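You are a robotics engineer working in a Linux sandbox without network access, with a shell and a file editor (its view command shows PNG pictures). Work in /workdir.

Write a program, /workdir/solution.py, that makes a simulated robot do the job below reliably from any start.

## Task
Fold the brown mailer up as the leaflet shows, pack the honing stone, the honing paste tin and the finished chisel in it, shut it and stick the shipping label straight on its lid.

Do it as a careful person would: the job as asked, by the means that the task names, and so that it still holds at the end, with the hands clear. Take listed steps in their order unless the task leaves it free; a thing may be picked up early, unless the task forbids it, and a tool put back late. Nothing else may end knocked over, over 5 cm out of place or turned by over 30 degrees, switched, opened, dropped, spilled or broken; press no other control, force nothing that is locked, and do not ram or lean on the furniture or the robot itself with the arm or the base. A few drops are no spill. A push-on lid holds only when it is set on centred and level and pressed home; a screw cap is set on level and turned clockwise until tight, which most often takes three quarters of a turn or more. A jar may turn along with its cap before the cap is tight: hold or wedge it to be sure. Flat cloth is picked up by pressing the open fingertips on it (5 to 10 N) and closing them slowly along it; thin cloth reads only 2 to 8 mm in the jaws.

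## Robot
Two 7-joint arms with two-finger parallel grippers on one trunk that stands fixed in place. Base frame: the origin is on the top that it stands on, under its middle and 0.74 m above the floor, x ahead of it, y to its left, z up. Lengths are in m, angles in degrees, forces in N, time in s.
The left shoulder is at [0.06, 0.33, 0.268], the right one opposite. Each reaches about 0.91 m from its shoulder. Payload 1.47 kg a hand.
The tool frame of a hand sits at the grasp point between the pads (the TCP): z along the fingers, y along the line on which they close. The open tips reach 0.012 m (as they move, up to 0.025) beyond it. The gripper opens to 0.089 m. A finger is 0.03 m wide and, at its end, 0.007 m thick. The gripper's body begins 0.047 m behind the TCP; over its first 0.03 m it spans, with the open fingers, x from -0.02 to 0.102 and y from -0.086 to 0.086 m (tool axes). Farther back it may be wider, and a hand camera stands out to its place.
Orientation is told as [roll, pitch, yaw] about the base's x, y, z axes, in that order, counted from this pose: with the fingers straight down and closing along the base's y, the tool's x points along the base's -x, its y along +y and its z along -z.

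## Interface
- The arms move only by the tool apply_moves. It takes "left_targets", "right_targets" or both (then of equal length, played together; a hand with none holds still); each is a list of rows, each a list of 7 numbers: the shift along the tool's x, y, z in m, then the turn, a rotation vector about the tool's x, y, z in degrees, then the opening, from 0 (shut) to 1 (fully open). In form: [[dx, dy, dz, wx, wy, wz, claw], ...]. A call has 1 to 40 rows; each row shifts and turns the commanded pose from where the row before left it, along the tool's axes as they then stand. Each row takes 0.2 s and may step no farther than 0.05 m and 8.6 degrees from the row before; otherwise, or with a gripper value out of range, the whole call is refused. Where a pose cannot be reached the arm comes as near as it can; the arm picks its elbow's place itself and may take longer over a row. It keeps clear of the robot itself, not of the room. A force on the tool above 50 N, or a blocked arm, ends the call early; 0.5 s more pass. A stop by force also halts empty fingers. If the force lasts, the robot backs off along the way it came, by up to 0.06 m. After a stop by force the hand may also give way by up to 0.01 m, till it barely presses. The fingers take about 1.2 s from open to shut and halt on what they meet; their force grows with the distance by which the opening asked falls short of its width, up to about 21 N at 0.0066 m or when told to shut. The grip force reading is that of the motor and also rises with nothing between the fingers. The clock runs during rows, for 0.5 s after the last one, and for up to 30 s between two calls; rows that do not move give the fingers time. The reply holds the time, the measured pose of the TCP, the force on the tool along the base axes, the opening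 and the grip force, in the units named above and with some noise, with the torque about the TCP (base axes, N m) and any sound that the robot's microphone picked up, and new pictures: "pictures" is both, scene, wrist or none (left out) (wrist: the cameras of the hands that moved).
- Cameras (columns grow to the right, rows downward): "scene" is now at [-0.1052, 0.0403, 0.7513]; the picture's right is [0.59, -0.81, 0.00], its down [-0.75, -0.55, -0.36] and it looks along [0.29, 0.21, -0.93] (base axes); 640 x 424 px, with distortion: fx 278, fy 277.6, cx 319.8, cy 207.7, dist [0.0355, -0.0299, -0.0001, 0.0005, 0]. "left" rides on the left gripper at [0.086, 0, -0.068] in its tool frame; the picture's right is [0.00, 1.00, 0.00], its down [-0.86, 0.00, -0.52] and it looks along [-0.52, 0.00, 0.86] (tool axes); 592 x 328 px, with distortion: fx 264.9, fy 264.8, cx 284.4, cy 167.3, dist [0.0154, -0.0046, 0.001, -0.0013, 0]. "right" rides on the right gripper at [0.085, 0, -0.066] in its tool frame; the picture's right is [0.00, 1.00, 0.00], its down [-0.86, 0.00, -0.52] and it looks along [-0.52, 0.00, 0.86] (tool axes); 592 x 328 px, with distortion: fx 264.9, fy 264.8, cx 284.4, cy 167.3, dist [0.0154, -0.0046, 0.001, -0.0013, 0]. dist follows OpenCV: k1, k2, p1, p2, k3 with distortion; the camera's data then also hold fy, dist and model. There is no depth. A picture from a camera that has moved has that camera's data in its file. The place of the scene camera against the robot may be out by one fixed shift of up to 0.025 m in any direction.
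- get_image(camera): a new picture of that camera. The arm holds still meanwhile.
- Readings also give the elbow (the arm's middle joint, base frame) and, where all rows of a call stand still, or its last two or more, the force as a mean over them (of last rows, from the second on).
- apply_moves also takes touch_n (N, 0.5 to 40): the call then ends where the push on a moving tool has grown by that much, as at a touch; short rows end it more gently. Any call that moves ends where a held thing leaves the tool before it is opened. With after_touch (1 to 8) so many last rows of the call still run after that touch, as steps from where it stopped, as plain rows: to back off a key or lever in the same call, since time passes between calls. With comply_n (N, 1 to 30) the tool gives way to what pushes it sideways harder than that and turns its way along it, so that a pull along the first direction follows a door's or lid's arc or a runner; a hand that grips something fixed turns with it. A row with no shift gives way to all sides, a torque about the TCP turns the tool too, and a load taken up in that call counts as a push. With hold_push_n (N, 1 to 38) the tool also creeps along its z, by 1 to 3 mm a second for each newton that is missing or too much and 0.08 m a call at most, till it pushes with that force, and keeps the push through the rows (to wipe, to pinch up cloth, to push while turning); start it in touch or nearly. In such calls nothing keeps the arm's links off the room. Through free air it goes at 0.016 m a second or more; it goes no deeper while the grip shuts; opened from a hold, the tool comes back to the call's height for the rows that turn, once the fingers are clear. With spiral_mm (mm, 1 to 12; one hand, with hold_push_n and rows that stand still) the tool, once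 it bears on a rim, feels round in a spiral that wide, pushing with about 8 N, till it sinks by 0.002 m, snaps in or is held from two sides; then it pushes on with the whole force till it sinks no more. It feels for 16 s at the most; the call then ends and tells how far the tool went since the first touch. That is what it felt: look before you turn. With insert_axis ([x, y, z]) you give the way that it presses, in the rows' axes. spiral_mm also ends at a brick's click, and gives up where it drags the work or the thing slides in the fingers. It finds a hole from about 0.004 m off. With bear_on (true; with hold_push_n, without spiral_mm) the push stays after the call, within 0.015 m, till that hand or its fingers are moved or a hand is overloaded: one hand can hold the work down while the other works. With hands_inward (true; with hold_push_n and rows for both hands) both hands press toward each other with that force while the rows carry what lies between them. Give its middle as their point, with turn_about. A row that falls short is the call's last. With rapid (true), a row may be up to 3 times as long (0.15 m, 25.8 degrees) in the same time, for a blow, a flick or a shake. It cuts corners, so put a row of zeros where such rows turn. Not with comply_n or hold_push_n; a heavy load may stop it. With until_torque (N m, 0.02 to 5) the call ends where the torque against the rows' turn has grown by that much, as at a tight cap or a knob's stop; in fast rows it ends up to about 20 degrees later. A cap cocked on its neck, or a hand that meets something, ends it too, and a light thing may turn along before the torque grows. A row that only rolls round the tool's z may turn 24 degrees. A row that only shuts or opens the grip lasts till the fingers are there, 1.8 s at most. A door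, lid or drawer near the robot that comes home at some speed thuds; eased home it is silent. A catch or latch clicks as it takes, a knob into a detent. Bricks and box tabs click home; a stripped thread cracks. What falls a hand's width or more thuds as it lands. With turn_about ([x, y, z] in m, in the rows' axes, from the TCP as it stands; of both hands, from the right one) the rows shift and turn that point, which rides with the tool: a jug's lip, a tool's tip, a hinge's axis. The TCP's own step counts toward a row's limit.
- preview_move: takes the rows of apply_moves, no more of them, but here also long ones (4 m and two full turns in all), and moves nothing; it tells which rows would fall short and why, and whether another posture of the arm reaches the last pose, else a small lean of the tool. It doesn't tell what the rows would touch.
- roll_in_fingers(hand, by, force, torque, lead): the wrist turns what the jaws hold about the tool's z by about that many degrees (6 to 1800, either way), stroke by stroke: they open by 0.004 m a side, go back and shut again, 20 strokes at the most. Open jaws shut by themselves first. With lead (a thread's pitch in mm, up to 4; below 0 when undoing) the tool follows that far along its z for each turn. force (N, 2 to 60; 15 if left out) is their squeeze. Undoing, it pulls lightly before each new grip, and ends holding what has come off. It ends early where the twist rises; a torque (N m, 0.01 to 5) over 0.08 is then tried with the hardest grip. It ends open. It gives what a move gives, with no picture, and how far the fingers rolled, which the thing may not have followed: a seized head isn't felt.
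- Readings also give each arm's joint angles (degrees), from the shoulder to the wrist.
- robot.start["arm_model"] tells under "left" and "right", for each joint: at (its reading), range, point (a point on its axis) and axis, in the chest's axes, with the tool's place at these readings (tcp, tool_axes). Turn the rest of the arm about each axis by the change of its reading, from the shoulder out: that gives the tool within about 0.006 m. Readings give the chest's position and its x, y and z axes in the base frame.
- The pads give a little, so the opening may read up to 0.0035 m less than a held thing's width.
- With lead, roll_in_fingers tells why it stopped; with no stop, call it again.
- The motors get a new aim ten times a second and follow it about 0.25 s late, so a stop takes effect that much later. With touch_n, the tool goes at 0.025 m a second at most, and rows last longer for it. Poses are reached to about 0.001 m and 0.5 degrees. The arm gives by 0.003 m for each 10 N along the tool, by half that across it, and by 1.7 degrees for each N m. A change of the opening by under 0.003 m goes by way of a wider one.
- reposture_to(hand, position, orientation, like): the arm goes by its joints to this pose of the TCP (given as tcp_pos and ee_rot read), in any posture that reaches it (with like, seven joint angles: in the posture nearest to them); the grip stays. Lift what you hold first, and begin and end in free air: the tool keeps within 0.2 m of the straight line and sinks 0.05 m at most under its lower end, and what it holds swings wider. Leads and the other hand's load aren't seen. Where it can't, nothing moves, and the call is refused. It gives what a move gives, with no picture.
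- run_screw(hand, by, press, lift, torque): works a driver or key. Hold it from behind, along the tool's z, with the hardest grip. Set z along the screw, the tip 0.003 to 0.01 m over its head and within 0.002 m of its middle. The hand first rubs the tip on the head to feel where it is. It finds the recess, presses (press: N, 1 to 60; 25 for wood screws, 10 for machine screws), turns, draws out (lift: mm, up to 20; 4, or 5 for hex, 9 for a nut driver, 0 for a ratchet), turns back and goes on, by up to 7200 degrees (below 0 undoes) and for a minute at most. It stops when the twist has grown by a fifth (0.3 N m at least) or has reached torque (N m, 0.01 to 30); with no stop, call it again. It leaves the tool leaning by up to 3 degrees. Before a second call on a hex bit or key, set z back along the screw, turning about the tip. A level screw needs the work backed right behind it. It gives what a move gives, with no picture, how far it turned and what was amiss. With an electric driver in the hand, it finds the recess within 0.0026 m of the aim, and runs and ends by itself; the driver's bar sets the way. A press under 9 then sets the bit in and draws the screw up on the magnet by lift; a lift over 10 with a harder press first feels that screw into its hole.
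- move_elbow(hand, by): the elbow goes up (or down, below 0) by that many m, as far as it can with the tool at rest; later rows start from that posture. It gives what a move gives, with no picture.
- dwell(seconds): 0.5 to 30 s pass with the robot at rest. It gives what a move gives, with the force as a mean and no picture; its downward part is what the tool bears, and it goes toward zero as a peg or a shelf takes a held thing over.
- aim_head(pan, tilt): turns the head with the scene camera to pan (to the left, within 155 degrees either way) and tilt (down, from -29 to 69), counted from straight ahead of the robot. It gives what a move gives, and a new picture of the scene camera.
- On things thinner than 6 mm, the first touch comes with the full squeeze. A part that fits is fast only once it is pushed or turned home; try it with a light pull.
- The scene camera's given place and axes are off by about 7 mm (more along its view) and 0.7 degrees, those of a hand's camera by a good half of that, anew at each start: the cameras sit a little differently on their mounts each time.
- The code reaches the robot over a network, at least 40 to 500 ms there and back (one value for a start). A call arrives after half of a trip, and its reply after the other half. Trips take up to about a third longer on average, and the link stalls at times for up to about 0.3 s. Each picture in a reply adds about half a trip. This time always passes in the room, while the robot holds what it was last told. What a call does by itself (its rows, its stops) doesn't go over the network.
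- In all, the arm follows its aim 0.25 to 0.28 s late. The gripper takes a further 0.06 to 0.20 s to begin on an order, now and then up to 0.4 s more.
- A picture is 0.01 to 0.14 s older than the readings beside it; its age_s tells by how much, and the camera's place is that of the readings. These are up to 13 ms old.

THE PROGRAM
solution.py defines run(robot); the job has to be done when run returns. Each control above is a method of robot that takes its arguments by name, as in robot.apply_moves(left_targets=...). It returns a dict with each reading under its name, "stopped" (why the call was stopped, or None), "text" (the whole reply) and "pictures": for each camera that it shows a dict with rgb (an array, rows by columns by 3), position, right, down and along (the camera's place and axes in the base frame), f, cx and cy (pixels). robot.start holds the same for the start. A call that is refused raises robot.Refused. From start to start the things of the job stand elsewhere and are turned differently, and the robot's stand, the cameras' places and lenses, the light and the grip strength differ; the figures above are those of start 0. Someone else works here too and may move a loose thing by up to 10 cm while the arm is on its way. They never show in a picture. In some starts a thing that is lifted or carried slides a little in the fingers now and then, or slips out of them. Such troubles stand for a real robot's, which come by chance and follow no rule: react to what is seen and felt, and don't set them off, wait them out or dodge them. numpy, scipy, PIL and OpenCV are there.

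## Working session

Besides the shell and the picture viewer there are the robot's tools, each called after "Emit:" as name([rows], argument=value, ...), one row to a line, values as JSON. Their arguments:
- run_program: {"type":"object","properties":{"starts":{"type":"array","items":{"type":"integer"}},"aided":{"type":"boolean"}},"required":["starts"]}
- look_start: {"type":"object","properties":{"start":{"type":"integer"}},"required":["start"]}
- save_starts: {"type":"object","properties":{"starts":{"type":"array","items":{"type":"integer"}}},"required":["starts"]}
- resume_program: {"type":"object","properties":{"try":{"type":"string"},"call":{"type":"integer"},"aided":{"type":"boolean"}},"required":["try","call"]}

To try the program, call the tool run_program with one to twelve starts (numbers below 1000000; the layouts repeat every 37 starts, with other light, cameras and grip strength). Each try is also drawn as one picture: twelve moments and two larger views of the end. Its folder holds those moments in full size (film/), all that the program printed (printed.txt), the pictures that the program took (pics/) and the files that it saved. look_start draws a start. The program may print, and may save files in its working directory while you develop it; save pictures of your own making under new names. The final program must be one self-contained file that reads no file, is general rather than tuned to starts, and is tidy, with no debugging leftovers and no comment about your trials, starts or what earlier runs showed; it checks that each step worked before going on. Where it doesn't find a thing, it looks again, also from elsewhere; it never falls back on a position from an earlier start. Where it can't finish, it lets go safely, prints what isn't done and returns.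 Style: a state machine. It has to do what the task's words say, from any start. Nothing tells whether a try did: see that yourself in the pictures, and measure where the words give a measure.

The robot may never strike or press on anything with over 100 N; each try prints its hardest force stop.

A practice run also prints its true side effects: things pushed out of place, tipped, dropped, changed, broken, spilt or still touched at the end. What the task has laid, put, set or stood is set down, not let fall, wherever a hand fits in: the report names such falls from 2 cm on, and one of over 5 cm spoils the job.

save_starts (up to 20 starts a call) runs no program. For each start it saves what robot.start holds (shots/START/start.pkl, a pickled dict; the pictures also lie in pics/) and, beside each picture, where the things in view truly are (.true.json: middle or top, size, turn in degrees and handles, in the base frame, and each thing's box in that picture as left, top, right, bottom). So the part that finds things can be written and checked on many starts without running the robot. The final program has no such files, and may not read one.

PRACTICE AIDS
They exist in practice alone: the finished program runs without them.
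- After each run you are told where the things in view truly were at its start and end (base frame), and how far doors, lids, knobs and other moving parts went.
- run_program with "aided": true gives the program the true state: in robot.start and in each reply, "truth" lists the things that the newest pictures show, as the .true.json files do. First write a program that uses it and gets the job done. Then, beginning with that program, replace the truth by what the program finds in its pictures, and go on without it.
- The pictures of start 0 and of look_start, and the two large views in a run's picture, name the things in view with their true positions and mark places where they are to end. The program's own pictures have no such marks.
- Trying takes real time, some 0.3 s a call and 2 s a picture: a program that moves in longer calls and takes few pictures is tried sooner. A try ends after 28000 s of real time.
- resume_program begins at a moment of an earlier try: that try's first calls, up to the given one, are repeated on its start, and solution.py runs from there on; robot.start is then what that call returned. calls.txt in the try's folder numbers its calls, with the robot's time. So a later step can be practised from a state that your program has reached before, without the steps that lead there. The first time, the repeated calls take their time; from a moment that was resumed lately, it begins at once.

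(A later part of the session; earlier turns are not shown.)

```bash
cd /workdir; cat src/h_label.py src/i_seeing.py src/bc_things.py
```

```text
# ---------------------------------------------------------------- the label

BEND = LABEL / 6                    # from the label's middle to where its gripped end bends
BITE = 0.0183                       # from there to the fingertips
CORNER = 0.042                      # from its middle line to the fingers' middle
LABEL_SPOT = (-0.003, 0.025)        # where its middle belongs on the lid
LID_TOP = 0.0645


def on_label(label, side, pitch, roll=0.0, grip=0.0, out=0.0):
    """The hand of that side at a corner of the label's free end. The label is given by its middle and heading."""
    centre, ahead = label[0], level(label[1])
    aside = side * np.cross(UP, ahead)
    tip = centre + BEND * ahead + CORNER * aside + arc(ahead, pitch, BITE + out) + 0.0008 * UP
    return turned(tip_at(tip, tool_axes(aside, ahead, 90 - pitch), grip), centre + BEND * aside, turn(side * ahead, roll))


def laying_path(box, side):
    """The label's far edge meets the lid first; then the rest is lowered on to it."""
    edge = box.at(LABEL_SPOT[0] - LABEL / 2, LABEL_SPOT[1] + side * CORNER, LID_TOP + 0.001)
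    return [tip_at(edge + arc(box.x, chord, reach), tool_axes(side * box.y, box.x, 90 - pitch), 0) for chord, pitch, reach in
            keyframes([(76, 70, 0.085), (55, 58, 0.085), (32, 48, 0.0842), (8.3, 40, 0.0816)], 16)]


def regripped(waypoint, shift, swing):
    """That waypoint for a hand in which the label has slid by shift and turned by swing."""
    axes = waypoint[1] @ turn(EY, -swing)
    return waypoint[0] - axes @ shift, axes, waypoint[2]


def off_label(box, side):
    return moved(laying_path(box, side)[-1], 0.032 * box.x + 0.008 * UP)[:2] + (0.08,)


def on_laid_label(box, side):
    """The hand of that side, as it keeps the label down while the other one lets go."""
    return tip_at(box.at(LABEL_SPOT[0] - 0.017, LABEL_SPOT[1] + 0.005 * side, LID_TOP),
                  tool_axes(side * box.y, side * box.y - 0.6 * box.x, 15), 0)


class Labelling:
    """Takes the label off its feeder and sticks it on the lid."""

    def take_label(self):
        """Peels it from one corner."""
        rig, side = self.rig, self.label_side
        hand = near_hand(side)
        self.stand_by(other(hand))
        self.let_go(hand)
        before = self.feeder
        self.go(hand, view(before[0], before[1], 0.2, 45))
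        if not self.find("feeder", hand) or np.linalg.norm(self.feeder[0] - before[0]) > 0.03:
            raise Failed("the label was not where it had been")
        label = self.feeder
        place, axes, grip = on_label(label, side, 5, grip=0.2, out=0.035)
        self.reach(hand, "label", [(place + 0.025 * UP + 0.01 * level(label[1]), axes, grip), on_label(label, side, 22, 18)], 0.2)
        if rig.move(hand, [(place - 0.003 * UP,), on_label(label, side, 5, grip=0.2)], step=0.005, touch_n=7):
            raise Failed("a finger met the feeder")
        rig.set_grip(hand, 0)
        rig.move(hand, [on_label(label, side, *at) for at in ((12, 4), (18, 10), (22, 18))] + STILL, swing=3)
        place, axes, _ = on_label(label, side, 25)
        if rig.move(hand, [(place + 0.025 * UP, axes)], step=0.004, touch_n=8):
            rig.move(hand, [on_label(label, side, 5)], step=0.01)
            raise Failed("the label would not peel")
        del self.busy[hand]
        self.label_state = "in hand"
        rig.move(hand, [(place + 0.12 * UP, on_label(label, side, 45)[1])], step=0.02)
        rig.load[hand] = np.array([(x, 0, z) for x in (-0.08, -0.04, 0) for z in (0.06, 0.1)])

    def lay_label(self):
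        rig, side = self.rig, self.label_side
        hand, helper = near_hand(side), near_hand(-side)
        self.stand_by(helper)
        box = self.look()
        way = laying_path(box, side) + [off_label(box, side)]
        self.go(hand, moved(way[0], 0.03 * UP), way)
        shift, swing, seen = self.slip("label", hand, vec(-CORNER, 0, tip_reach(0) + BITE + BEND), turn(EX, 90), self.snap("scene", helper))
        if seen and (np.linalg.norm(shift) > 0.004 or abs(swing) > 3):
            way = [regripped(pose, shift, swing) for pose in way]
        rig.check(hand, way)
        self.engage(hand, "label", 0.08, 0.04)
        self.label_state = "laid"
        rig.move(hand, way[:1] + STILL * 2, step=0.005)
        rig.move(hand, way[1:-1], step=0.008)
        rig.load[hand] = np.zeros((0, 3))
        try:
            self.hold_down(helper, "label", on_laid_label(box, -side), 12)
        except NoWay:
            pass
        rig.set_grip(hand, 0.08)
        rig.move(hand, way[-1:], step=0.004)
        self.engage(hand, "air")
        self.let_go(hand, helper)

    def press_label(self):
        """Dabs it all over, so that no part of it can be pushed into a fold."""
        rig, hand = self.rig, near_hand(-self.label_side)
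        self.stand_by(other(hand), hand)
        box = self.look()
        if not self.spot_laid_label():
            self.label_state = "on its feeder"
            raise Failed("the label is not on the lid")
        axes, rows = tool_axes(box.x), (-1, 0, 1)
        spots = [self.label[0] * vec(1, 1, 0) + LABEL / 3 * (row * box.x + place * (1 - 2 * (row % 2)) * box.y) + LID_TOP * UP
                 for row in rows for place in rows]
        self.reach(hand, "label", [tip_at(spot + 0.02 * UP, axes, 0) for spot in spots])
        for spot in spots:
            rig.move(hand, [(rig.aim[hand][0] + 0.012 * UP,), tip_at(spot + 0.007 * UP, axes, 0)])
            rig.shift(hand, -0.017 * UP, step=0.003, touch_n=9)
        self.stand_by(hand)
        self.look()
        if not self.spot_laid_label():
            raise Failed("the label did not stay on the lid")
        self.label_state = "pressed"


# ---------------------------------------------------------------- looking

SURVEY_VIEWS = (-25, 0.36, 40), (100, 0.36, 25), (40, 0.3, 25)      # bearing, distance and slant, for the left hand
ENOUGH = {STONE: 0.35, TIN: 0.35, CHISEL: 0.3, "feeder": 0.65, "label": 0.6}        # of a thing must be seen to count


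class Seeing:
    """Keeps what is known of the table up to date."""

    def snap(self, *names):
        """New pictures of these cameras."""
        hulls = {hand: np.c_[centres[0], radii] for hand in HANDS for centres, radii in [self.rig.balls(hand)]}
        return [Picture(self.cameras[name], self.rig.call("get_image", camera=name)["pictures"][name],
                        np.vstack([FEET_BALLS] + [hulls[hand][HAND_BALLS * (hand == name):] for hand in HANDS])) for name in names]

    def snap_from(self, hand, waypoint):
        """As a list, the hand's picture from there; none if it cannot get there."""
        try:
            self.go(hand, waypoint)
        except NoWay:
            return []
        return self.snap(hand)

    def tour(self, near):
        """Pictures from one place after another, all over the table; first of the part near that y."""
        for y in sorted(np.linspace(self.table[1] + 0.15, self.table[2] - 0.15, 5), key=lambda y: abs(y - near)):
            hand = near_hand(y)
            self.stand_by(other(hand))
            self.let_go(hand)
            for x, bearing, slant in ((0.24, 0, 30), (0.15, 70, 30)):
                yield self.snap_from(hand, view(vec(x, y, 0), bearing * side_of(hand), 0.4, slant)) + self.snap("scene")

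    def survey(self):
        """Finds the flat blank, fits the cameras to it, finds everything else and plans the work."""
        self.cameras = {"scene": Camera((0.015, 0.015, 0.017), 0.7)} | {hand: Camera((0.003, 0.003, 0.005), 0.4) for hand in HANDS}
        self.rig.call("aim_head", pan=0, tilt=69)
        for hand in sorted(HANDS, key=lambda hand: -side_of(hand) * self.rig.pose(hand)[0][1]):
            self.go(hand, parked(hand))
        pictures = self.snap("scene", *HANDS)
        if self.tries["survey",] > 1:
            pictures += [picture for more in self.tour(0) for picture in more[:-1]]
        box = rough_blank(pictures)
        for hand in HANDS:
            for bearing, distance, slant in SURVEY_VIEWS:
                pictures += self.snap_from(hand, view(box.at(-0.04, 0), bearing * side_of(hand), distance, slant))
            self.go(hand, parked(hand))
        box, support = calibrated_blank(box, pictures)
        if support < 0.15:
            raise Failed("the mailer was not found")
        self.box, self.table = box, table_bounds(pictures, box)
        self.rig.edge = self.table[0]
        for name in (*ITEMS, "feeder"):
            self.search(name, pictures)
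        self.plan_places()

    def look(self, expected=None):
        """Sees how the mailer stands, after work that should have brought the expected folds."""
        expected, before, pictures = expected or {}, self.box, self.snap("scene", *HANDS)
        box, support = track_mailer(before.folded(self.settled), expected, self.settled.keys() - expected.keys(), pictures)
        if support < 0.03:
            self.box = before.folded(expected)
            raise Failed("the mailer is not seen as it should be")
        self.box = box
        if box.folds["lid"] < 30:
            for name in [*self.items, *self.packed]:
                self.spot(name, pictures, doubtful=True)
        self.note_obstacles()
        pressing = any(self.holds(hand, kind) for hand in HANDS for kind in ("base", "flat side", "side top"))
        if pressing and np.linalg.norm(box.at(0, 0.1) - before.at(0, 0.1)) + 0.002 * abs(box.facing - before.facing) > 0.025:
            raise Failed("the mailer has moved under the holding hand")
        return box

    def search_mailer(self):
        """Looks for a mailer that is not where it was, all over the table."""
        pictures = self.snap("scene", *HANDS)
        for more in self.tour(self.box.centre[1]):
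            pictures = pictures[:3] + more
            pose = best_pose(*template(self.box, pictures[0].eye - self.box.centre),
                             [(picture, picture.evidence("card")) for picture in pictures], (0.28, 0, 0), (0.2, 0.5, 60), 0.04)[0]
            box, support = track_mailer(self.box.moved(pose[:2], pose[2]), {}, self.settled, pictures)
            if support > 0.1:
                self.box = box
                return
        raise Failed("the mailer was not found")

    def on_table(self, place):
        return -0.08 < place[0] < self.table[0] + 0.01 and self.table[1] - 0.02 < place[1] < self.table[2] + 0.02

    def spot(self, name, pictures, doubtful=False):
        """Notes where an item or the feeder is, if the pictures show it; from doubtful ones, only if it has moved."""
        if name == "feeder":
            pose, share = locate(name, pictures, LABEL_HEIGHT, lambda place: self.on_table(place) and trunk_gap(place) > 0.03)
            if share > ENOUGH[name]:
                self.label = self.feeder = vec(*pose[:2], LABEL_HEIGHT), pose[2]
            return share > ENOUGH[name]
        known = self.items.get(name)
        pose, share = locate(name, pictures, CARD / 2, self.on_table, known and (*known.centre[:2], known.facing))
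        if share < ENOUGH[name] + 0.15 * doubtful:
            return False
        centre = vec(*pose[:2], 0)
        item = Item(name, centre + CARD * UP * (np.linalg.norm(self.box.points() - centre, axis=1).min() < 0.016), pose[2])
        if all(self.is_rolled(side) for side in SIDES) and (np.abs(self.box.local(centre)[:2]) < (0.055, 0.095)).all():
            if not doubtful:
                self.packed[name] = self.box.local(centre)
                self.items.pop(name, None)
        elif not (doubtful and known and np.linalg.norm(item.centre - known.centre) < 0.015):
            self.items[name] = item
            self.packed.pop(name, None)
        return True

    def search(self, name, pictures=None):
        """Looks for an item or the feeder in these pictures or in new ones, then from all over the table."""
        near = self.items[name].centre[1] if name in self.items else 0.3 if name == "feeder" else self.box.centre[1] - 0.1
        if not (pictures and self.spot(name, pictures) or self.spot(name, self.snap("scene", *HANDS))
                or any(self.spot(name, more) for more in self.tour(near))):
            raise Failed("the " + ("label" if name == "feeder" else name) + " was not found")
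        self.note_obstacles()

    def find(self, name, hand):
        """Looks at an item or the feeder from where that hand is. Tells whether it was seen from there."""
        seen = self.spot(name, self.snap(hand))
        if not seen:
            self.search(name)
        self.note_obstacles()
        return seen

    def slip(self, name, hand, place, rotation, pictures):
        """How far a thing that should be at that place and rotation in a hand's frame has slid between the pads: a
        shift and a turn about the TCP, in that frame; and whether it is seen there at all."""
        position, axes = self.rig.pose(hand)

        def parts(values):
            swing = turn(EY, values[2]) @ turn(EX, values[3] * (name == "label"))
            return likeness(name, pictures, position + axes @ (swing @ place + vec(values[0], 0, values[1])), axes @ swing @ rotation)

        doubts = vec(0.02, 0.008 if name == "label" else 0.003, 15, 15)
        most = parts(np.zeros(4))[..., 1].sum()
        values = climb(lambda values: parts(values)[..., 0].sum() / most - 0.05 * ((values / doubts) ** 2).sum(), np.zeros(4), doubts / 4)
        found = parts(values).sum(1)
        return vec(values[0], 0, values[1]), values[2], (found[:, 0] / found[:, 1]).max() > 0.25

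    def spot_laid_label(self):
        """Notes where the label lies on the lid, if it is seen there."""
        pose, share = locate("label", self.snap("scene", *HANDS), LID_TOP, lambda place: np.linalg.norm((place[:2] - self.box.centre[:2])) < 0.13)
        if share > ENOUGH["label"]:
            self.label = vec(*pose[:2], LID_TOP), self.box.facing + wrap(pose[2] - self.box.facing, 90)
        return share > ENOUGH["label"]


# ---------------------------------------------------------------- finding the other things

STONE, TIN, CHISEL = ITEMS = "honing stone", "honing paste tin", "finished chisel"
LABEL, LABEL_HEIGHT = 0.1, 0.075


def block(first, last, half_width, foot, top):
    return np.array([(x, y, z) for x in (first, last) for y in (-half_width, half_width) for z in (foot, top)])


SOLIDS = {          # the parts of each thing: colour and corners; the first part is the one to look for
    STONE: [("orange", block(-0.05, 0.05, 0.014, 0, 0.017))],
    TIN: [("green", np.array([0.025 * level(a) + z * UP for a in range(0, 360, 20) for z in (0, 0.017)]))],
    CHISEL: [("brown", block(-0.084, 0.004, 0.011, 0.001, 0.019)), ("yellow", block(0.066, 0.083, 0.004, 0.006, 0.014)),
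             ("yellow", block(0.009, 0.016, 0.005, 0.01, 0.016))],
    "label": [("white", block(-0.05, 0.05, 0.05, 0, 0))],
    "feeder": [("white", block(-0.05, 0.05, 0.05, 0, 0)), ("slate", block(-0.087, -0.054, 0.056, 0, 0)),
               ("feeder", block(-0.089, 0.017, 0.058, -LABEL_HEIGHT, 0))]}


def likeness(name, pictures, place, rotation):
    """For each picture and part of a thing at that place: the evidence for it, and the most that this could be."""
    return np.array([[picture.covered(colour, corners @ rotation.T + place) for colour, corners in SOLIDS[name]] for picture in pictures])


def climb(score, start, steps):
    """The values near start at which score is highest."""
    steps = vec(*steps)
    found = optimize.minimize(lambda x: -score(start + steps * x), np.zeros(len(steps)), method="Nelder-Mead", options={
        "initial_simplex": np.vstack([np.zeros(len(steps)), np.eye(len(steps))]), "xatol": 0.03, "fatol": 1e9})
    return start + steps * found.x


def patches(name, pictures, height):
    """Where there are patches of that thing's colour that are not too small or large for it; the best fitting first."""
    (colour, corners), found = SOLIDS[name][0], []
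    for picture in pictures:
        mask = cv2.morphologyEx((picture.evidence(colour) > 0).astype(np.uint8), cv2.MORPH_OPEN, np.ones((3, 3), np.uint8))
        _, _, stats, middles = cv2.connectedComponentsWithStats(mask)
        for size, place in zip(stats[1:, 4], picture.on_level(middles[1:], height + corners[:, 2].mean())):
            share = size / picture.covered(colour, corners - corners.mean(0) + place)[1]
            if 0.2 < share < 2.5:
                found.append((abs(np.log(share)), place))
    return [place for _, place in sorted(found, key=lambda patch: patch[0])]


def locate(name, pictures, height, allowed, known=None):
    """The pose (x, y, facing) at that height at which a thing shows best, of those that are allowed, with the share
    of it that is seen in the clearest picture. A pose that is known already is tried too."""
    def parts(pose):
        return likeness(name, pictures, vec(*pose[:2], height), turn(UP, pose[2]))

    def score(pose):
        return parts(pose)[..., 0].sum()

    def shares(pose):
        found = parts(pose)
        return found[..., 0] / found[..., 1] @ unit((3, 1.5 if name == CHISEL else 3, 1)[:found.shape[1]]) ** 2

    def around(place, facing):
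        return vec(*(place - turn(UP, facing) @ middle)[:2], facing)

    middle, places = SOLIDS[name][0][1].mean(0), []
    for place in filter(allowed, patches(name, pictures, height)):
        places += [place] * all(np.linalg.norm(place - taken) > 0.015 for taken in places)
    starts = [max((around(place, facing) for facing in range(0, 360, 360 if name == TIN else 15)), key=score) for place in places[:8]]
    starts = sorted(starts, key=lambda pose: shares(pose).sum())[-2:] + ([vec(*known)] if known and places else [])
    poses = [climb(score, start, (0.005, 0.005, 6)) for start in starts]
    if name == CHISEL:
        poses += [around(vec(*pose[:2], 0) + turn(UP, pose[2]) @ middle, pose[2] + 180) for pose in poses]
    poses = [climb(score, pose, (-0.002, -0.002, -2)) for pose in poses if allowed(pose)]
    best = max(poses, key=lambda pose: shares(pose).sum(), default=None)
    return best, 0.0 if best is None else shares(best).max()


def table_bounds(pictures, box):
    """The table's front edge and its right and left ends, from its green top."""
    xs, ys = np.arange(0.1, 0.62, 0.004), np.arange(-1.1, 1.1, 0.004)
    grid = np.stack(np.meshgrid(xs, ys, [0.0]), -1)[:, :, 0]
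    green = np.max([lookup(picture.colour("table").astype(np.float32), picture.project(grid)) for picture in pictures], 0) > 0.5
    green = ndimage.binary_opening(green, np.ones((3, 3)))
    ahead = np.percentile((xs * green)[np.abs(ys - 0.05) < 0.35].max(1), 70)
    card = box.points()[:, 1]
    top = (green[:, xs < ahead - 0.02].mean(1) > 0.1) | ((ys > card.min()) & (ys < card.max())) | (np.abs(ys) < 0.3)
    return vec(ahead + 0.012, ys[~top & (ys < 0)].max(initial=-1.1), ys[~top & (ys > 0)].min(initial=1.1))
```

```bash
cd /workdir; cat src/bb_vision.py
```

```text
# ---------------------------------------------------------------- pictures

TABLE_HUE = vec(-0.13, 0.05)        # a hue is (log red/green, log green/blue); the table's green sets the white balance
FEET_BALLS = np.array([(x, y, z, 0.058) for x, y, top in ((-0.014, 0, 0.15), (0.06, 0.33, 0.3), (0.06, -0.33, 0.3))
                       for z in np.arange(0.02, top, 0.04)])


def ramp(values, low, high):
    return np.clip((values - low) / (high - low), 0, 1)


def closed(layer, size):
    """A layer without its narrow gaps, such as print."""
    return cv2.morphologyEx(layer.astype(np.float32), cv2.MORPH_CLOSE, np.ones((size, size), np.uint8))


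def lookup(layer, pixels):
    """A layer's values between its pixels; nought outside it."""
    flat = np.clip(pixels, -9, 9999).astype(np.float32).reshape(-1, 2)
    rows = np.resize(flat, (len(flat) // 1024 + 1, 1024, 2))
    found = cv2.remap(layer, rows, None, cv2.INTER_LINEAR)
    return found.reshape(-1, *layer.shape[2:])[:len(flat)].reshape(*pixels.shape[:-1], *layer.shape[2:])


class Camera:
    """What has been learnt about one camera: its colour cast, and the shift and turn, in its own axes, by which it
    sits off its given place."""

    def __init__(self, shift_doubt, turn_doubt):
        self.cast, self.offset = None, np.zeros(6)
        self.doubt = np.r_[shift_doubt, np.full(3, np.radians(turn_doubt))]


class Picture:
    """A picture without distortion or colour cast. Balls (centre, radius) tell where the robot may hide things."""

    def __init__(self, camera, shot, balls):
        self.camera, self.given = camera, (vec(*shot["position"]), np.array([shot["right"], shot["down"], shot["along"]]).T)
        self.focus, self.middle = vec(shot["f"], shot["fy"]), vec(shot["cx"], shot["cy"])
        lens = np.c_[np.vstack([np.diag(self.focus), (0, 0)]), np.r_[self.middle, 1]]
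        rgb = cv2.GaussianBlur(cv2.undistort(shot["rgb"], lens, vec(*shot["dist"])).astype(np.float32), (0, 0), 0.6) + 4
        hue, self.light = np.log(rgb[..., :2] / rgb[..., 1:]), rgb.mean(2)
        lit = hue[self.light > 60][::7]
        if camera.cast is None:
            camera.cast = np.median(lit[np.argsort(lit @ (1, -0.5))[:len(lit) // 12]], 0) - TABLE_HUE
        for _ in range(2):
            table = lit[(np.abs(lit - camera.cast - TABLE_HUE) < (0.045, 0.06)).all(1)]
            if len(table) > 1500:
                camera.cast = np.median(table, 0) - TABLE_HUE
        self.hue = (hue - camera.cast).astype(np.float32)
        self.warmth = np.clip(self.hue[..., 0] + 0.5 * self.hue[..., 1], -0.1, 0.24)
        self.black = ramp(self.light, 62, 48) * ramp(np.abs(self.hue).sum(2), 0.3, 0.18)
        self.layers = np.dstack([self.warmth, np.log(self.light), 1 - self.black])
        self.known = {}
        self.aim()
        self.robot = np.zeros_like(self.light)
        depths = (balls[:, :3] - self.eye) @ self.axes[:, 2]
        for k in np.argsort(-depths):
            if depths[k] > balls[k, 3] + 0.02:
                radius = self.focus[0] * balls[k, 3] * np.linalg.norm(balls[k, :3] - self.eye) / depths[k] ** 2
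                cv2.circle(self.robot, self.project(balls[k, :3]).astype(int).tolist(), int(min(radius, 400)), 1 / depths[k], -1)

    def aim(self):
        position, axes = self.given
        self.eye = position + axes @ self.camera.offset[:3]
        self.axes = axes @ Rotation.from_rotvec(self.camera.offset[3:]).as_matrix()

    def project(self, points):
        local = (points - self.eye) @ self.axes
        return np.where(local[..., 2:] > 0.02, local[..., :2] / np.maximum(local[..., 2:], 0.02) * self.focus + self.middle, -99)

    def on_level(self, pixels, height):
        rays = np.c_[(pixels - self.middle) / self.focus, np.ones(len(pixels))] @ self.axes.T
        return self.eye + rays * (height - self.eye[2]) / np.minimum(rays[:, 2:], -0.01)

    def colour(self, name):
        """How far each pixel has that colour, from 0 to 1."""
        red, green = self.hue[..., 0], self.hue[..., 1]
        if name in ("orange", "brown"):
            strong = ramp(red + green, 0.38, 0.5) if name == "orange" else ramp(red + green, 0.55, 0.43)
            return strong * ramp(red - 0.6 * green, 0.03, 0.08) * ramp(self.light, 25, 35)
        if name == "yellow":
            return ramp(green - 1.5 * red, 0.28, 0.42) * ramp(red, -0.12, -0.04) * ramp(self.light, 50, 70)
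        if name == "green":
            return closed(ramp(red, -0.24, -0.33) * ramp(green, 0.08, 0.14) * ramp(self.light, 25, 35), 7)
        if name == "white":
            return closed(ramp(self.light, 135, 175) * ramp(np.abs(red + 0.03) + np.abs(green), 0.17, 0.12), 9)
        if name == "slate":
            return ramp(self.light, 125, 105) * ramp(green, -0.015, -0.05)
        if name == "feeder":
            return closed(np.maximum(self.colour("white") * (self.robot == 0), self.colour("slate")), 5)
        if name == "table":
            return ramp(red - 0.5 * green, -0.07, -0.11) * ramp(green, -0.04, 0)
        return ramp(self.warmth, 0.08, 0.18) * (1 - self.black)

    def evidence(self, name):
        """Positive where the picture has that colour, nought where the robot hides it, else negative: less so on
        the card, which may hide it too."""
        if name not in self.known:
            against = (1 - self.black) * (1 - (0.9 if name == "card" else 1) * (self.robot > 0)) * (1 - 0.6 * self.colour("card"))
            colour = self.colour(name)
            self.known[name] = (colour - (1 - colour) * against).astype(np.float32)
        return self.known[name]

    def covered(self, name, points):
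        """The evidence of a colour within the outline of these points, and the number of pixels in that outline."""
        pixels = self.project(points)
        low, high = np.clip([pixels.min(0) - 2, pixels.max(0) + 3], 0, self.light.shape[::-1]).astype(int)
        if (pixels == -99).any() or (high <= low).any():
            return 0.0, 1.0
        hull, mask = cv2.convexHull(((pixels - low) * 16).astype(np.int32)), np.zeros((high - low)[::-1], np.uint8)
        cv2.fillConvexPoly(mask, hull, 255, cv2.LINE_AA, 4)
        total = (mask * self.evidence(name)[low[1]:high[1], low[0]:high[0]]).sum() / 255
        return total, max(cv2.contourArea(hull) / 256, mask.sum() / 255, 1)

    def shows(self, points):
        """Which points lie in the picture with nothing of the robot before them."""
        pixels = self.project(points)
        inside = ((pixels > 4) & (pixels < np.array(self.light.shape[::-1]) - 5)).all(-1)
        return inside & (lookup(self.robot, pixels) * ((points - self.eye) @ self.axes[:, 2] + 0.01) < 1)


# ---------------------------------------------------------------- fitting the mailer to its edges

NAMES = list(PANELS)
RIM_STEP = 0.008


def rim_samples():
    """Points all along the outline of each panel: their panel, place, and the direction out of the panel."""
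    found = []
    for number, (*_, outline) in enumerate(PANELS.values()):
        for a, b in zip(outline, np.roll(outline, -1, 0)):
            out, count = unit((b - a)[::-1] * (1, -1)), round(np.linalg.norm(b - a) / RIM_STEP)
            out *= np.sign(out @ (a - outline.mean(0)))
            found += [(number, *(a + (b - a) * (k + 0.5) / count), 0, *out, 0) for k in range(count)]
    found = np.array(found)
    return found[:, 0].astype(int), found[:, 1:4], found[:, 4:]


def carried_by(name):
    return [] if name == "base" else [name] + carried_by(PANELS[name][0])


RIM_PANEL, RIM_PLACE, RIM_OUT = rim_samples()
RIDES_ON = np.array([[crease in carried_by(name) for crease in NAMES[1:]] for name in NAMES])
CREASE_PLACE = np.array([PANELS[name][1] for name in NAMES[1:]])
CREASE_AXIS = np.array([np.cross(PANELS[name][2], UP) for name in NAMES[1:]])
CORNERS = np.array([np.pad(PANELS[name][3], ((0, 6 - len(PANELS[name][3])), (0, 0)), "edge") for name in NAMES])
FOLD_RANGES = {"front": (0, 110), "back": (0, 100), "lid": (-30, 100), "tuck": (0, 110), "front ear": (-48, 110),
               "back ear": (-24, 110), "outer": (0, 95), "top": (0, 100), "inner": (0, 110), "wing": (0, 110)}
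FENCES = np.array([np.resize(spatial.ConvexHull(PANELS[name][3]).equations, (12, 3)) for name in NAMES])


class Shape:
    """The panels and rims of a mailer in space."""

    def __init__(self, box):
        self.box = box
        self.turns, self.shifts = (np.array(part) for part in zip(*(box.frame(name) for name in NAMES)))
        turns = self.turns[RIM_PANEL]
        self.rims = (turns @ RIM_PLACE[..., None])[..., 0] + self.shifts[RIM_PANEL]
        self.outs, self.normals = (turns @ RIM_OUT[..., None])[..., 0], turns[..., 2]

    def hides(self, eye, points, beyond):
        """For each point and panel: whether the panel lies between the eye and a little beyond the point."""
        start, rays = ((eye - self.shifts)[:, None] @ self.turns), (points - eye) @ self.turns
        reach = -start[..., 2] / np.where(np.abs(rays[..., 2]) > 1e-9, rays[..., 2], 1e-9)
        hits = start[..., :2] + reach[..., None] * rays[..., :2]
        inside = (hits @ FENCES[..., :2].transpose(0, 2, 1) + FENCES[:, None, :, 2] < 0.0005).all(2)
        return (inside & (reach > 0) & (reach < 1 + beyond / np.linalg.norm(points - eye, axis=1))).T

    def edges(self, picture, reach, among=True):
        """Looks for each rim that the picture should show, up to reach metres to its sides. Gives the rims' numbers,
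        the way across each, how far that way it was found, how well, and how closely that can be told."""
        rays = self.rims - picture.eye
        across = np.cross(np.cross(self.outs, self.normals), rays)
        across *= (np.sign((across * self.outs).sum(1)) / np.linalg.norm(across, axis=1))[:, None]
        rims = self.rims + CARD / 2 * self.normals * np.sign((across * self.normals).sum(1))[:, None]
        seen = np.flatnonzero(picture.shows(rims) & among)
        hidden = self.hides(picture.eye, rims[seen] + 0.003 * across[seen], 0.008)
        hidden[np.arange(len(seen)), RIM_PANEL[seen]] = False
        seen = seen[~hidden.any(1)]
        pixels = picture.project(rims[seen])
        along = picture.project(rims[seen] + 1e-4 * np.cross(self.outs, self.normals)[seen]) - pixels
        along /= np.linalg.norm(along, axis=1, keepdims=True)
        normal = along[:, ::-1] * (1, -1)
        scale = ((picture.project(rims[seen] + 1e-4 * across[seen]) - pixels) * normal).sum(1) / 1e-4
        normal, scale = normal * np.sign(scale)[:, None], np.abs(scale)
        parts, span = np.linspace(-1, 1, 21 if reach < 0.005 else 41), reach * scale + 1.2
        line = pixels[:, None] + (span[:, None] * parts)[..., None] * normal[:, None]
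        inner, outer = (np.mean([lookup(picture.layers, line + (side * normal + aside * along)[:, None]) for aside in (-1.5, 0, 1.5)], 0)
                        for side in (-1.3, 1.3))
        outline = (inner[..., 0] - outer[..., 0]) / 0.2 * ramp(inner[..., 0], 0.05, 0.13)
        overlap = np.abs(inner[..., 1] - outer[..., 1]) / 0.5 * ramp(np.minimum(inner, outer)[..., 0], 0.08, 0.16)
        strength = np.maximum(outline, 0.7 * np.tanh(overlap / 0.7) - 0.1) * outer[..., 2]
        best = (strength * (1 - 0.5 * parts ** 2)).argmax(1)
        quality = np.minimum(strength[np.arange(len(seen)), best], 1) - (inner[..., 0].max(1) < -0.03)
        open_view = np.minimum(inner, outer)[:, len(parts) // 2, 2] > 0.4
        return tuple(part[open_view] for part in (seen, across[seen], span * parts[best] / scale, quality, np.hypot(0.6 / scale, 0.0007)))

    def support(self, pictures, among=True, reach=0.002):
        """For each panel: how much its rims in the pictures speak for it, and how many of them should be seen."""
        votes = np.zeros((2, len(NAMES)))
        for picture in pictures:
            seen, _, _, quality, _ = self.edges(picture, reach, among)
            votes += [np.bincount(RIM_PANEL[seen], weights, len(NAMES)) for weights in (quality - 0.3, None)]
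        return votes

    def merit(self, pictures, among=True, reach=0.002):
        """How much these rims, and the card's colour within the whole outline, speak for this shape."""
        total = self.support(pictures, among, reach)[0].sum()
        corners = CORNERS @ self.turns[..., :2].transpose(0, 2, 1) + self.shifts[:, None]
        for picture in pictures:
            mask = np.zeros(picture.light.shape, np.uint8)
            for pixels in picture.project(corners):
                if (pixels != -99).all():
                    cv2.fillConvexPoly(mask, (pixels * 4).astype(np.int32), 1, shift=2)
            scale = np.linalg.norm(picture.eye - self.box.centre) / picture.focus[0] / 0.016
            total += cv2.mean(picture.evidence("card"), mask)[0] * cv2.countNonZero(mask) * scale ** 2
        return total

    def slopes(self, seen, across):
        """How far those rims move that way per unit of the mailer's place, heading and folds."""
        rims = self.rims[seen]
        pivots = (self.turns[1:] @ CREASE_PLACE[..., None])[..., 0] + self.shifts[1:]
        axes = (self.turns[1:] @ CREASE_AXIS[..., None])[..., 0]
        folds = (np.cross(axes, rims[:, None] - pivots) * across[:, None]).sum(2) * RIDES_ON[RIM_PANEL[seen]]
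        return np.c_[across[:, :2], np.radians(np.c_[np.cross(rims - self.box.centre, across)[:, 2], folds])]


def fit_mailer(box, pictures, doubts, reaches=(0.012, 0.008, 0.005, 0.003, 0.002, 0.002), cameras=()):
    """The mailer that fits the edges in the pictures best and is near this one, by the doubt that is given for each fold.
    The cameras that are named are moved to fit as well."""
    first = np.r_[box.centre[:2], box.facing, [box.folds[name] for name in NAMES[1:]], np.zeros(6 * len(cameras))]
    doubt = np.concatenate([(0.02, 0.02, 8), [doubts[name] for name in NAMES[1:]], *(camera.doubt for camera in cameras)])
    values, own = first.copy(), len(NAMES) + 2
    values[own:] = np.ravel([camera.offset for camera in cameras])
    for reach in reaches:
        shape, found = Shape(box), []
        for picture in pictures:
            seen, across, off, quality, noise = shape.edges(picture, reach)
            slopes = np.c_[shape.slopes(seen, across), np.zeros((len(seen), 6 * len(cameras)))]
            if cameras:
                at = own + 6 * cameras.index(picture.camera)
                slopes[:, at:at + 6] = -np.c_[across @ picture.axes, np.cross(shape.rims[seen] - picture.eye, across) @ picture.axes]
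            found.append((slopes, off, np.maximum(quality - 0.1, 0), np.hypot(noise, 0.15 * reach)))
        slopes, off, quality, noise = (np.concatenate(part) for part in zip(*found))
        change = np.zeros(len(values))
        for _ in range(4):
            weights = 0.25 * quality / (noise ** 2 + 0.4 * (off - slopes @ change) ** 2)
            change = np.linalg.solve(slopes.T * weights @ slopes + np.diag(doubt ** -2.0),
                                     slopes.T @ (weights * off) + (first - values) / doubt ** 2)
        values += change
        box = Mailer(values[:2], values[2], dict(zip(NAMES[1:], values[3:own])))
        for camera, offset in zip(cameras, values[own:].reshape(-1, 6)):
            camera.offset = offset.copy()
        for picture in pictures:
            picture.aim()
    return box


def other_folds(box, name):
    """The mailer with that crease at each angle that it can have, alone and with the next crease going along."""
    kind, side = (name, 0) if name in FOLD_RANGES else name
    angles = np.arange(*FOLD_RANGES[kind], {"back": 2.5, "lid": 3, "outer": 4}.get(kind, 6))
    found = [box.folded({name: angle}) for angle in angles]
    for crease, rate in {"back": [("lid", -1)], "top": [(("inner", side), 1)]}.get(kind, []):
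        found += [box.folded({name: angle, crease: box.folds[crease] + rate * (angle - box.folds[name])}) for angle in angles[::2]]
    return found


def track_mailer(box, expected, settled, pictures):
    """The mailer as the pictures show it, after work that should have brought the expected folds; and how well they
    bear it out. Other folds are tried for those creases, and for any that the pictures speak against."""
    def fitted(guess, loose):
        doubts = {name: 2 if name in settled else 8 if name in loose else 3 for name in NAMES}
        shape = Shape(fit_mailer(guess, pictures, doubts))
        return shape, shape.merit(pictures)

    shape, merit = fitted(box.folded(expected), expected)
    for _ in range(2):
        before, (votes, counts) = merit, shape.support(pictures)
        if votes.sum() < 0.1 * counts.sum():
            points, weights = template(shape.box, pictures[0].eye - shape.box.centre)
            pose = best_pose(points, weights, [(picture, picture.evidence("card")) for picture in pictures],
                             (*box.centre[:2], box.facing), (0.12, 0.12, 40), 0.03)[0]
            shape, merit = max((shape, merit), fitted(shape.box.moved(pose[:2], pose[2]), expected), key=lambda fit: fit[1])
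            votes, counts = shape.support(pictures)
        for name, riders in zip(NAMES[1:], RIDES_ON.T):
            if name in expected or (name not in settled and votes[riders].sum() < 0.12 * (counts[riders].sum() - 8)):
                guess = max(other_folds(shape.box, name), key=lambda trial: Shape(trial).merit(pictures, riders[RIM_PANEL], 0.004))
                if abs(guess.folds[name] - shape.box.folds[name]) > 4:
                    trial = fitted(guess, [*expected, name])
                    if trial[1] > merit + 4:
                        shape, merit = trial
                        votes, counts = shape.support(pictures)
        if merit == before:
            break
    return shape.box, votes.sum() / max(counts.sum(), 30)


def template(box, eye):
    """For best_pose: points on the card of a mailer at the origin, and counter-points just round it as seen from eye."""
    shape, points = Shape(box), box.points(0.03)
    around = np.vstack([shape.rims + 0.012 * way for way in (shape.outs, shape.normals, -shape.normals)])
    around = around[(around[:, 2] > 0) & ~np.any([shape.hides(eye, around + shift, 9).any(1) for shift in 0.005 * np.r_[np.eye(3), -np.eye(3)]], 0)]
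    around = around[::len(around) // 120 + 1]
    return box.local(np.vstack([points, around])), np.r_[np.full(len(points), 1 / len(points)), np.full(len(around), -0.7 / len(around))]


def best_pose(points, weights, layers, guess, span, step):
    """The place and heading, within span of guess, at which weighted points gather most from layers: pairs of a
    picture and a layer of it. The search begins in steps of that many metres. Gives the pose and the mean gathered."""
    size = np.linalg.norm(points[:, :2], axis=1).max()
    poses, span = vec(*guess)[None], vec(*span)
    while step > 0.0004:
        steps = vec(step, step, np.degrees(step / size))
        grid = np.stack(np.meshgrid(*(s * np.arange(-(w // s), w // s + 1) for w, s in zip(span + 1e-9, steps))), -1).reshape(-1, 3)
        poses = (poses[:, None] + grid).reshape(-1, 3)
        scores = np.zeros(len(poses))
        for picture, layer in layers:
            blur = max(0.7, 0.5 * step * picture.focus[0] / np.linalg.norm(picture.eye - vec(*guess[:2], 0)))
            layer = cv2.GaussianBlur(layer, (0, 0), blur)
            for at in range(0, len(poses), 2000):
                scores[at:at + 2000] += lookup(layer, picture.project(placed(points, poses[at:at + 2000]))) @ weights
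        kept = np.argsort(-scores)[:max(2, len(poses) // 100)]
        poses, span, step = poses[kept], np.minimum(span, steps / 2), step / 2
    return poses[0], scores.max() / np.abs(weights).sum()


def rough_blank(pictures, guess=(0.3, 0, 0), span=(0.2, 0.5, 180), step=0.04):
    pose = best_pose(*template(Mailer((0, 0), 0), UP), [(picture, picture.evidence("card")) for picture in pictures], guess, span, step)[0]
    return Mailer(pose[:2], pose[2])


def calibrated_blank(box, pictures):
    """Fits the flat blank and the cameras to each other; the first picture is the head's, whose place is known worst.
    Gives the blank and how well the pictures bear it out."""
    by_hands = rough_blank(pictures[1:], (*box.centre[:2], box.facing), (0.04, 0.04, 8), 0.02)
    by_head = rough_blank(pictures[:1], (*box.centre[:2], box.facing), (0.04, 0.04, 8), 0.02)
    pictures[0].camera.offset[:3] = (by_hands.centre - by_head.centre) @ pictures[0].axes
    pictures[0].aim()
    box = fit_mailer(by_hands, pictures, dict.fromkeys(NAMES, 0.01), (0.012, 0.012, 0.008, 0.005, 0.003, 0.002, 0.002, 0.002),
                     list(dict.fromkeys(picture.camera for picture in pictures)))
    votes, counts = Shape(box).support(pictures).sum(1)
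    return box, votes / max(counts, 30)
```

```bash
cd /workdir; for n in 0 5 8 12 19 26; do echo "=== $n"; grep -E "^(trouble|WHERE|gave|not done|PLAN|TABLE)" runs/069_start$n/log.txt | cut -c1-260 | head -16; done; cat tools/part.sh; ls runs/069_start8
```

```text
=== 0
TABLE [ 0.412 -0.38   0.8  ] (-0.1, 0.7, 0.0) 
PLAN 34.2 1 0 1 li(0.36,0.16,10,s1,0.08) wa(0.36,0.16,10,s-1,0.01) e(0.38,0.16,0,s1,0.04) e(0.38,0.16,0,s-1,0.00) si(0.38,0.16,0,s1,0.00) w(0.38,0.16,-10,s1,0.17) w(0.36,0.16,0,s-1,0.17) tu(0.36,0.16,0,s1,0.00) fi(0.36,0.16,0,s1,0.00)
=== 5
TABLE [ 0.412 -0.728  0.452] ( 0.8, 0.6, 0.1) 
PLAN 36.4 -1 8 1 li(0.36,-0.16,-10,s-1,0.17) wa(0.36,-0.16,-10,s1,0.01) e(0.36,-0.16,-10,s1,0.01) e(0.38,-0.16,0,s-1,0.04) si(0.38,-0.16,0,s-1,0.00) w(0.36,-0.16,0,s1,0.16) w(0.36,-0.16,0,s-1,0.11) tu(0.36,-0.16,0,s-1,0.00) fi(0.36,-0.16,0,s-1,0.16)
WHERE ['raise_front_wall:39', 'hold_down:69', 'press:276', 'push:269', 'move:122', 'together:118'] (array([ 0.3952,  0.027 ,  0.0895, -0.0184]), array([ 0.3951,  0.0076,  0.0792, -0.0237]))
trouble: a move ended early: stopped in row 4 (left hand): the force on the tool passed its limit at 50 N (the readings are from after the stop); the commanded pose is now the measured one
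WHERE ['raise_front_wall:39', 'hold_down:69', 'press:276', 'push:269', 'move:122', 'together:118'] 
trouble: a move ended early: stopped in row 4 (left hand): the force on the tool passed its limit at 50 N (the readings are from after the stop); the commanded pose is now the measured one
WHERE ['raise_front_wall:39', 'hold_down:69', 'press:276', 'push:269', 'move:122', 'together:118'] 
trouble: a move ended early: stopped in row 4 (left hand): the force on the tool passed its limit at 50 N (the readings are from after the stop); the commanded pose is now the measured one
WHERE ['pack:183', 'shift_aside:171', 'take:132'] 
trouble: the finished chisel could not be taken up
WHERE ['lay_label:78', 'go:49', 'travel:151'] 
trouble: no free way was found for the left hand
WHERE ['lay_label:78', 'go:49', 'travel:151'] 
trouble: no free way was found for the left hand
WHERE ['lay_label:78', 'go:49', 'travel:151'] 
trouble: no free way was found for the left hand
=== 8
TABLE [ 0.364 -0.38   0.8  ] ( 0.3, 0.6,-0.0) 
PLAN 39.8 1 0 1 li(0.35,0.16,20,s1,0.14) wa(0.33,0.16,0,s-1,0.06) e(0.33,0.16,-10,s1,0.05) e(0.33,0.16,0,s-1,0.03) si(0.33,0.16,0,s1,0.00) w(0.31,0.24,-20,s1,0.22) w(0.33,0.24,10,s-1,0.22) tu(0.33,0.24,10,s-1,0.04) fi(0.31,0.16,0,s1,0.21)
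WHERE ['crease_front_wall:104', 'look:88', 'look:72'] 
trouble: the mailer has moved under the holding hand
WHERE ['fold_side:188'] 
trouble: the tabs of a side did not reach their slots
WHERE ['fold_ears:127', 'move:122', 'together:118'] 
trouble: a move ended early: stopped in row 5 (left hand): the force on the tool passed its limit at 50 N (the readings are from after the stop); the commanded pose is now the measured one
WHERE ['fold_side:179'] 
trouble: a side would not roll in
WHERE ['fold_side:179'] 
trouble: a side would not roll in
gave up at the step: fold_ears 1
not done: folding the mailer up
not done: packing the honing stone
not done: packing the honing paste tin
=== 12
TABLE [ 0.42  -0.428  0.748] (-1.1, 0.0,-0.1) 
PLAN 30.5 -1 0 1 li(0.39,0.04,-30,s-1,0.20) wa(0.39,0.04,-20,s-1,0.05) e(0.39,0.04,-20,s1,0.02) e(0.39,0.08,0,s-1,0.05) si(0.39,0.08,0,s1,0.00) w(0.39,0.08,-10,s1,0.17) w(0.39,0.08,10,s-1,0.18) tu(0.39,0.08,10,s-1,0.01) fi(0.36,0.16,0,s1,0.19)
WHERE ['fold_side:179'] 
trouble: a side would not roll in
WHERE ['fold_side:179'] 
trouble: a side would not roll in
gave up at the step: fold_ears 1
not done: folding the mailer up
not done: packing the honing stone
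not done: packing the honing paste tin
not done: packing the finished chisel
not done: shutting the lid
not done: sticking the label on
=== 19
TABLE [ 0.364 -0.788  0.4  ] (-0.6, 0.4, 0.0) 
PLAN 42.9 -1 8 1 li(0.36,-0.20,-20,s-1,0.16) wa(0.33,-0.16,0,s1,0.08) e(0.33,-0.20,-10,s1,0.05) e(0.33,-0.20,10,s-1,0.07) si(0.33,-0.16,0,s-1,0.04) w(0.33,-0.16,0,s1,0.20) w(0.31,-0.24,20,s-1,0.22) tu(0.31,-0.16,0,s-1,0.20) fi(0.31,-0.16,0,s-1,0.13)
WHERE ['pack:181', 'take:132'] 
trouble: the finished chisel could not be taken up
WHERE ['pack:181', 'take:132'] 
trouble: the finished chisel could not be taken up
WHERE ['pack:181', 'take:132'] 
trouble: the finished chisel could not be taken up
WHERE ['pack:181', 'take:132'] 
trouble: the finished chisel could not be taken up
gave up at the step: pack finished chisel
not done: packing the finished chisel
not done: shutting the lid
not done: sticking the label on
=== 26
TABLE [ 0.312 -0.428  0.748] ( 0.5, 0.1, 0.1) 
PLAN 40.3 1 0 1 li(0.36,0.16,0,s1,0.71) wa(0.30,0.12,0,s-1,1.90) e(0.28,0.12,-20,s1,0.15) e(0.28,0.16,0,s-1,0.05) si(0.28,0.16,0,s1,0.12) w(0.26,0.24,-20,s1,0.28) w(0.23,-0.04,30,s-1,0.44) tu(0.23,-0.04,30,s-1,0.10) fi(0.26,0.12,0,s1,0.34)
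WHERE ['raise_back_wall:110', 'reach:54', 'go:44', 'travel:160', 'move:122', 'together:118'] 
trouble: a move ended early: out of reach
WHERE ['start_back_wall:77', 'bring:95', 'carry:74', 'move:122', 'together:118'] 
trouble: a move ended early: stopped in row 5 (left hand): the force on the tool passed its limit at 52 N (the readings are from after the stop); the commanded pose is now the measured one
gave up at the step: start_back_wall
not done: folding the mailer up
not done: packing the honing stone
not done: packing the honing paste tin
not done: packing the finished chisel
not done: shutting the lid
not done: sticking the label on
#!/bin/bash
# part.sh run from to
cd /workdir; python3 tools/short.py runs/$1/log.txt 1 ${W:-200} | awk -v a=$2 -v b=$3 '/^#/{n=substr($1,2)+0} n>=a && n<=b' | grep -v "pic $" | sed 's/reposture_to/R/; s/swing:[0-9]*<travel:[0-9]*/sw/; s/travel<go:[0-9]*/tr/; s/snap:[0-9]*<//'
calls.txt
cams.pkl
film
film.png
layout.pkl
log.txt
pics
printed.txt
rec.pkl
shots.pkl
solution.py
states
```

```bash
cd /workdir; grep -n -E "^(STEP|trouble)" runs/069_start5/log.txt | cut -c1-80 | head -40; W=260 tools/part.sh 069_start5 22 40 | cut -c1-260
```

```text
1:STEP ('survey',) after call 0
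32:STEP ('raise_front_wall',) after call 24
40:trouble: a move ended early: stopped in row 4 (left hand): the force on the t
47:STEP ('raise_front_wall',) after call 35
53:trouble: a move ended early: stopped in row 4 (left hand): the force on the t
60:STEP ('raise_front_wall',) after call 44
66:trouble: a move ended early: stopped in row 4 (left hand): the force on the t
73:STEP ('raise_front_wall',) after call 53
112:STEP ('start_back_wall',) after call 88
136:STEP ('crease_front_wall',) after call 108
165:STEP ('raise_back_wall',) after call 133
188:STEP ('fold_ears', 1) after call 153
218:STEP ('fold_ears', -1) after call 178
256:STEP ('fold_side', -1) after call 210
292:STEP ('fold_side', 1) after call 241
318:STEP ('fold_wing', 1) after call 263
368:STEP ('fold_wing', 1) after call 307
385:STEP ('fold_wing', -1) after call 321
424:STEP ('fold_tuck',) after call 355
443:STEP ('pack', 'honing stone') after call 371
468:STEP ('pack', 'honing paste tin') after call 391
495:STEP ('push_stone_back',) after call 413
504:STEP ('pack', 'finished chisel') after call 420
532:trouble: the finished chisel could not be taken up
539:STEP ('pack', 'finished chisel') after call 445
556:STEP ('pack', 'finished chisel') after call 458
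583:STEP ('shut',) after call 480
621:STEP ('take_label',) after call 513
632:STEP ('lay_label',) after call 522
639:trouble: no free way was found for the left hand
646:STEP ('lay_label',) after call 531
653:trouble: no free way was found for the left hand
659:STEP ('lay_label',) after call 539
666:trouble: no free way was found for the left hand
672:STEP ('lay_label',) after call 547
679:trouble: no free way was found for the left hand
#22 54s sw R r[221.6 -208.3 194.9] 
#24 59s sw R r[371.5 -560.2 305.7] 
SPOT 6 honing stone True [ 0.206 -0.631 0. ] 69 (err,array([ 0., 1.,-9.]),1,0)
SPOT 6 honing paste tin True [ 0.342 -0.623 0. ] 1 (err,array([ 0., 1.,-9.]),69,0)
SPOT 6 finished chisel True [ 0.248 -0.443 0. ] 336 (err,array([ 2., 3.,-10.]),0,0)
SPOT 6 feeder True [0.132 0.128 0.075] 350 (err,array([ 1.,-0., 0.]),0,0)
TABLE [ 0.412 -0.728 0.452] ( 0.8,0.6,0.1) 
PLAN 36.4 -1 8 1 li(0.36,-0.16,-10,s-1,0.17) wa(0.36,-0.16,-10,s1,0.01) e(0.36,-0.16,-10,s1,0.01) e(0.38,-0.16,0,s-1,0.04) si(0.38,-0.16,0,s-1,0.00) w(0.36,-0.16,0,s1,0.16) w(0.36,-0.16,0,s-1,0.11) tu(0.36,-0.16,0,s-1,0.00) fi(0.36,-0.16,0,s-1,0.16)
STEP (raise_front_wall,) after call 24
#25 91s sw R r[404.6 -318.9 307.1] 
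#26 94s sw R l[510.9 178.2 180.8] 
#27 96s sw R l[208.7 -163.4 56.4] 
#28 99s tr l[208.9 -163.5 42.5] w0.1 
#29 101s press<hold_down:69 l[209 -164.2 29] row 5 (left hand): touch
#30 103s push<press:276 l[209.5 -164.7 29.3] F-0.3,0.9,2.4 row 4 (left hand): the force on the tool passed its limit at 50 N
WHERE [raise_front_wall:39,hold_down:69,press:276,push:269,move:122,together:118] (array([ 0.3952, 0.027 , 0.0895,-0.0184]),array([ 0.3951, 0.0076, 0.0792,-0.0237]))
trouble: a move ended early: row 4 (left hand): the force on the tool passed its limit at 50 N
#31 104s withdraw:135<let_go:22 l[206.8 -158 78.3] 
#32 107s sw R l[405.1 -0.4 307.5] 
LOOK 7 1.9s ( 1.1,0.7,0.0) {}
STEP (raise_front_wall,) after call 35
#36 114s sw R l[209.2 -164.8 56.7] 
#37 115s tr l[209.6 -164.4 42.4] 
#38 117s press<hold_down:69 l[209.9 -165 29.1] box(227 -163 2 20 0) row 5 (left hand): touch
#39 119s push<press:276 l[210.2 -167.3 29.1] F-0.3,0.5,1.6 box(227 -165 2 20 0) row 4 (left hand): the force on the tool passed its limit at 50 N
WHERE [raise_front_wall:39,hold_down:69,press:276,push:269,move:122,together:118] 
trouble: a move ended early: row 4 (left hand): the force on the tool passed its limit at 50 N
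#40 120s withdraw:135<let_go:22 l[207.5 -161.3 77.7] 
```

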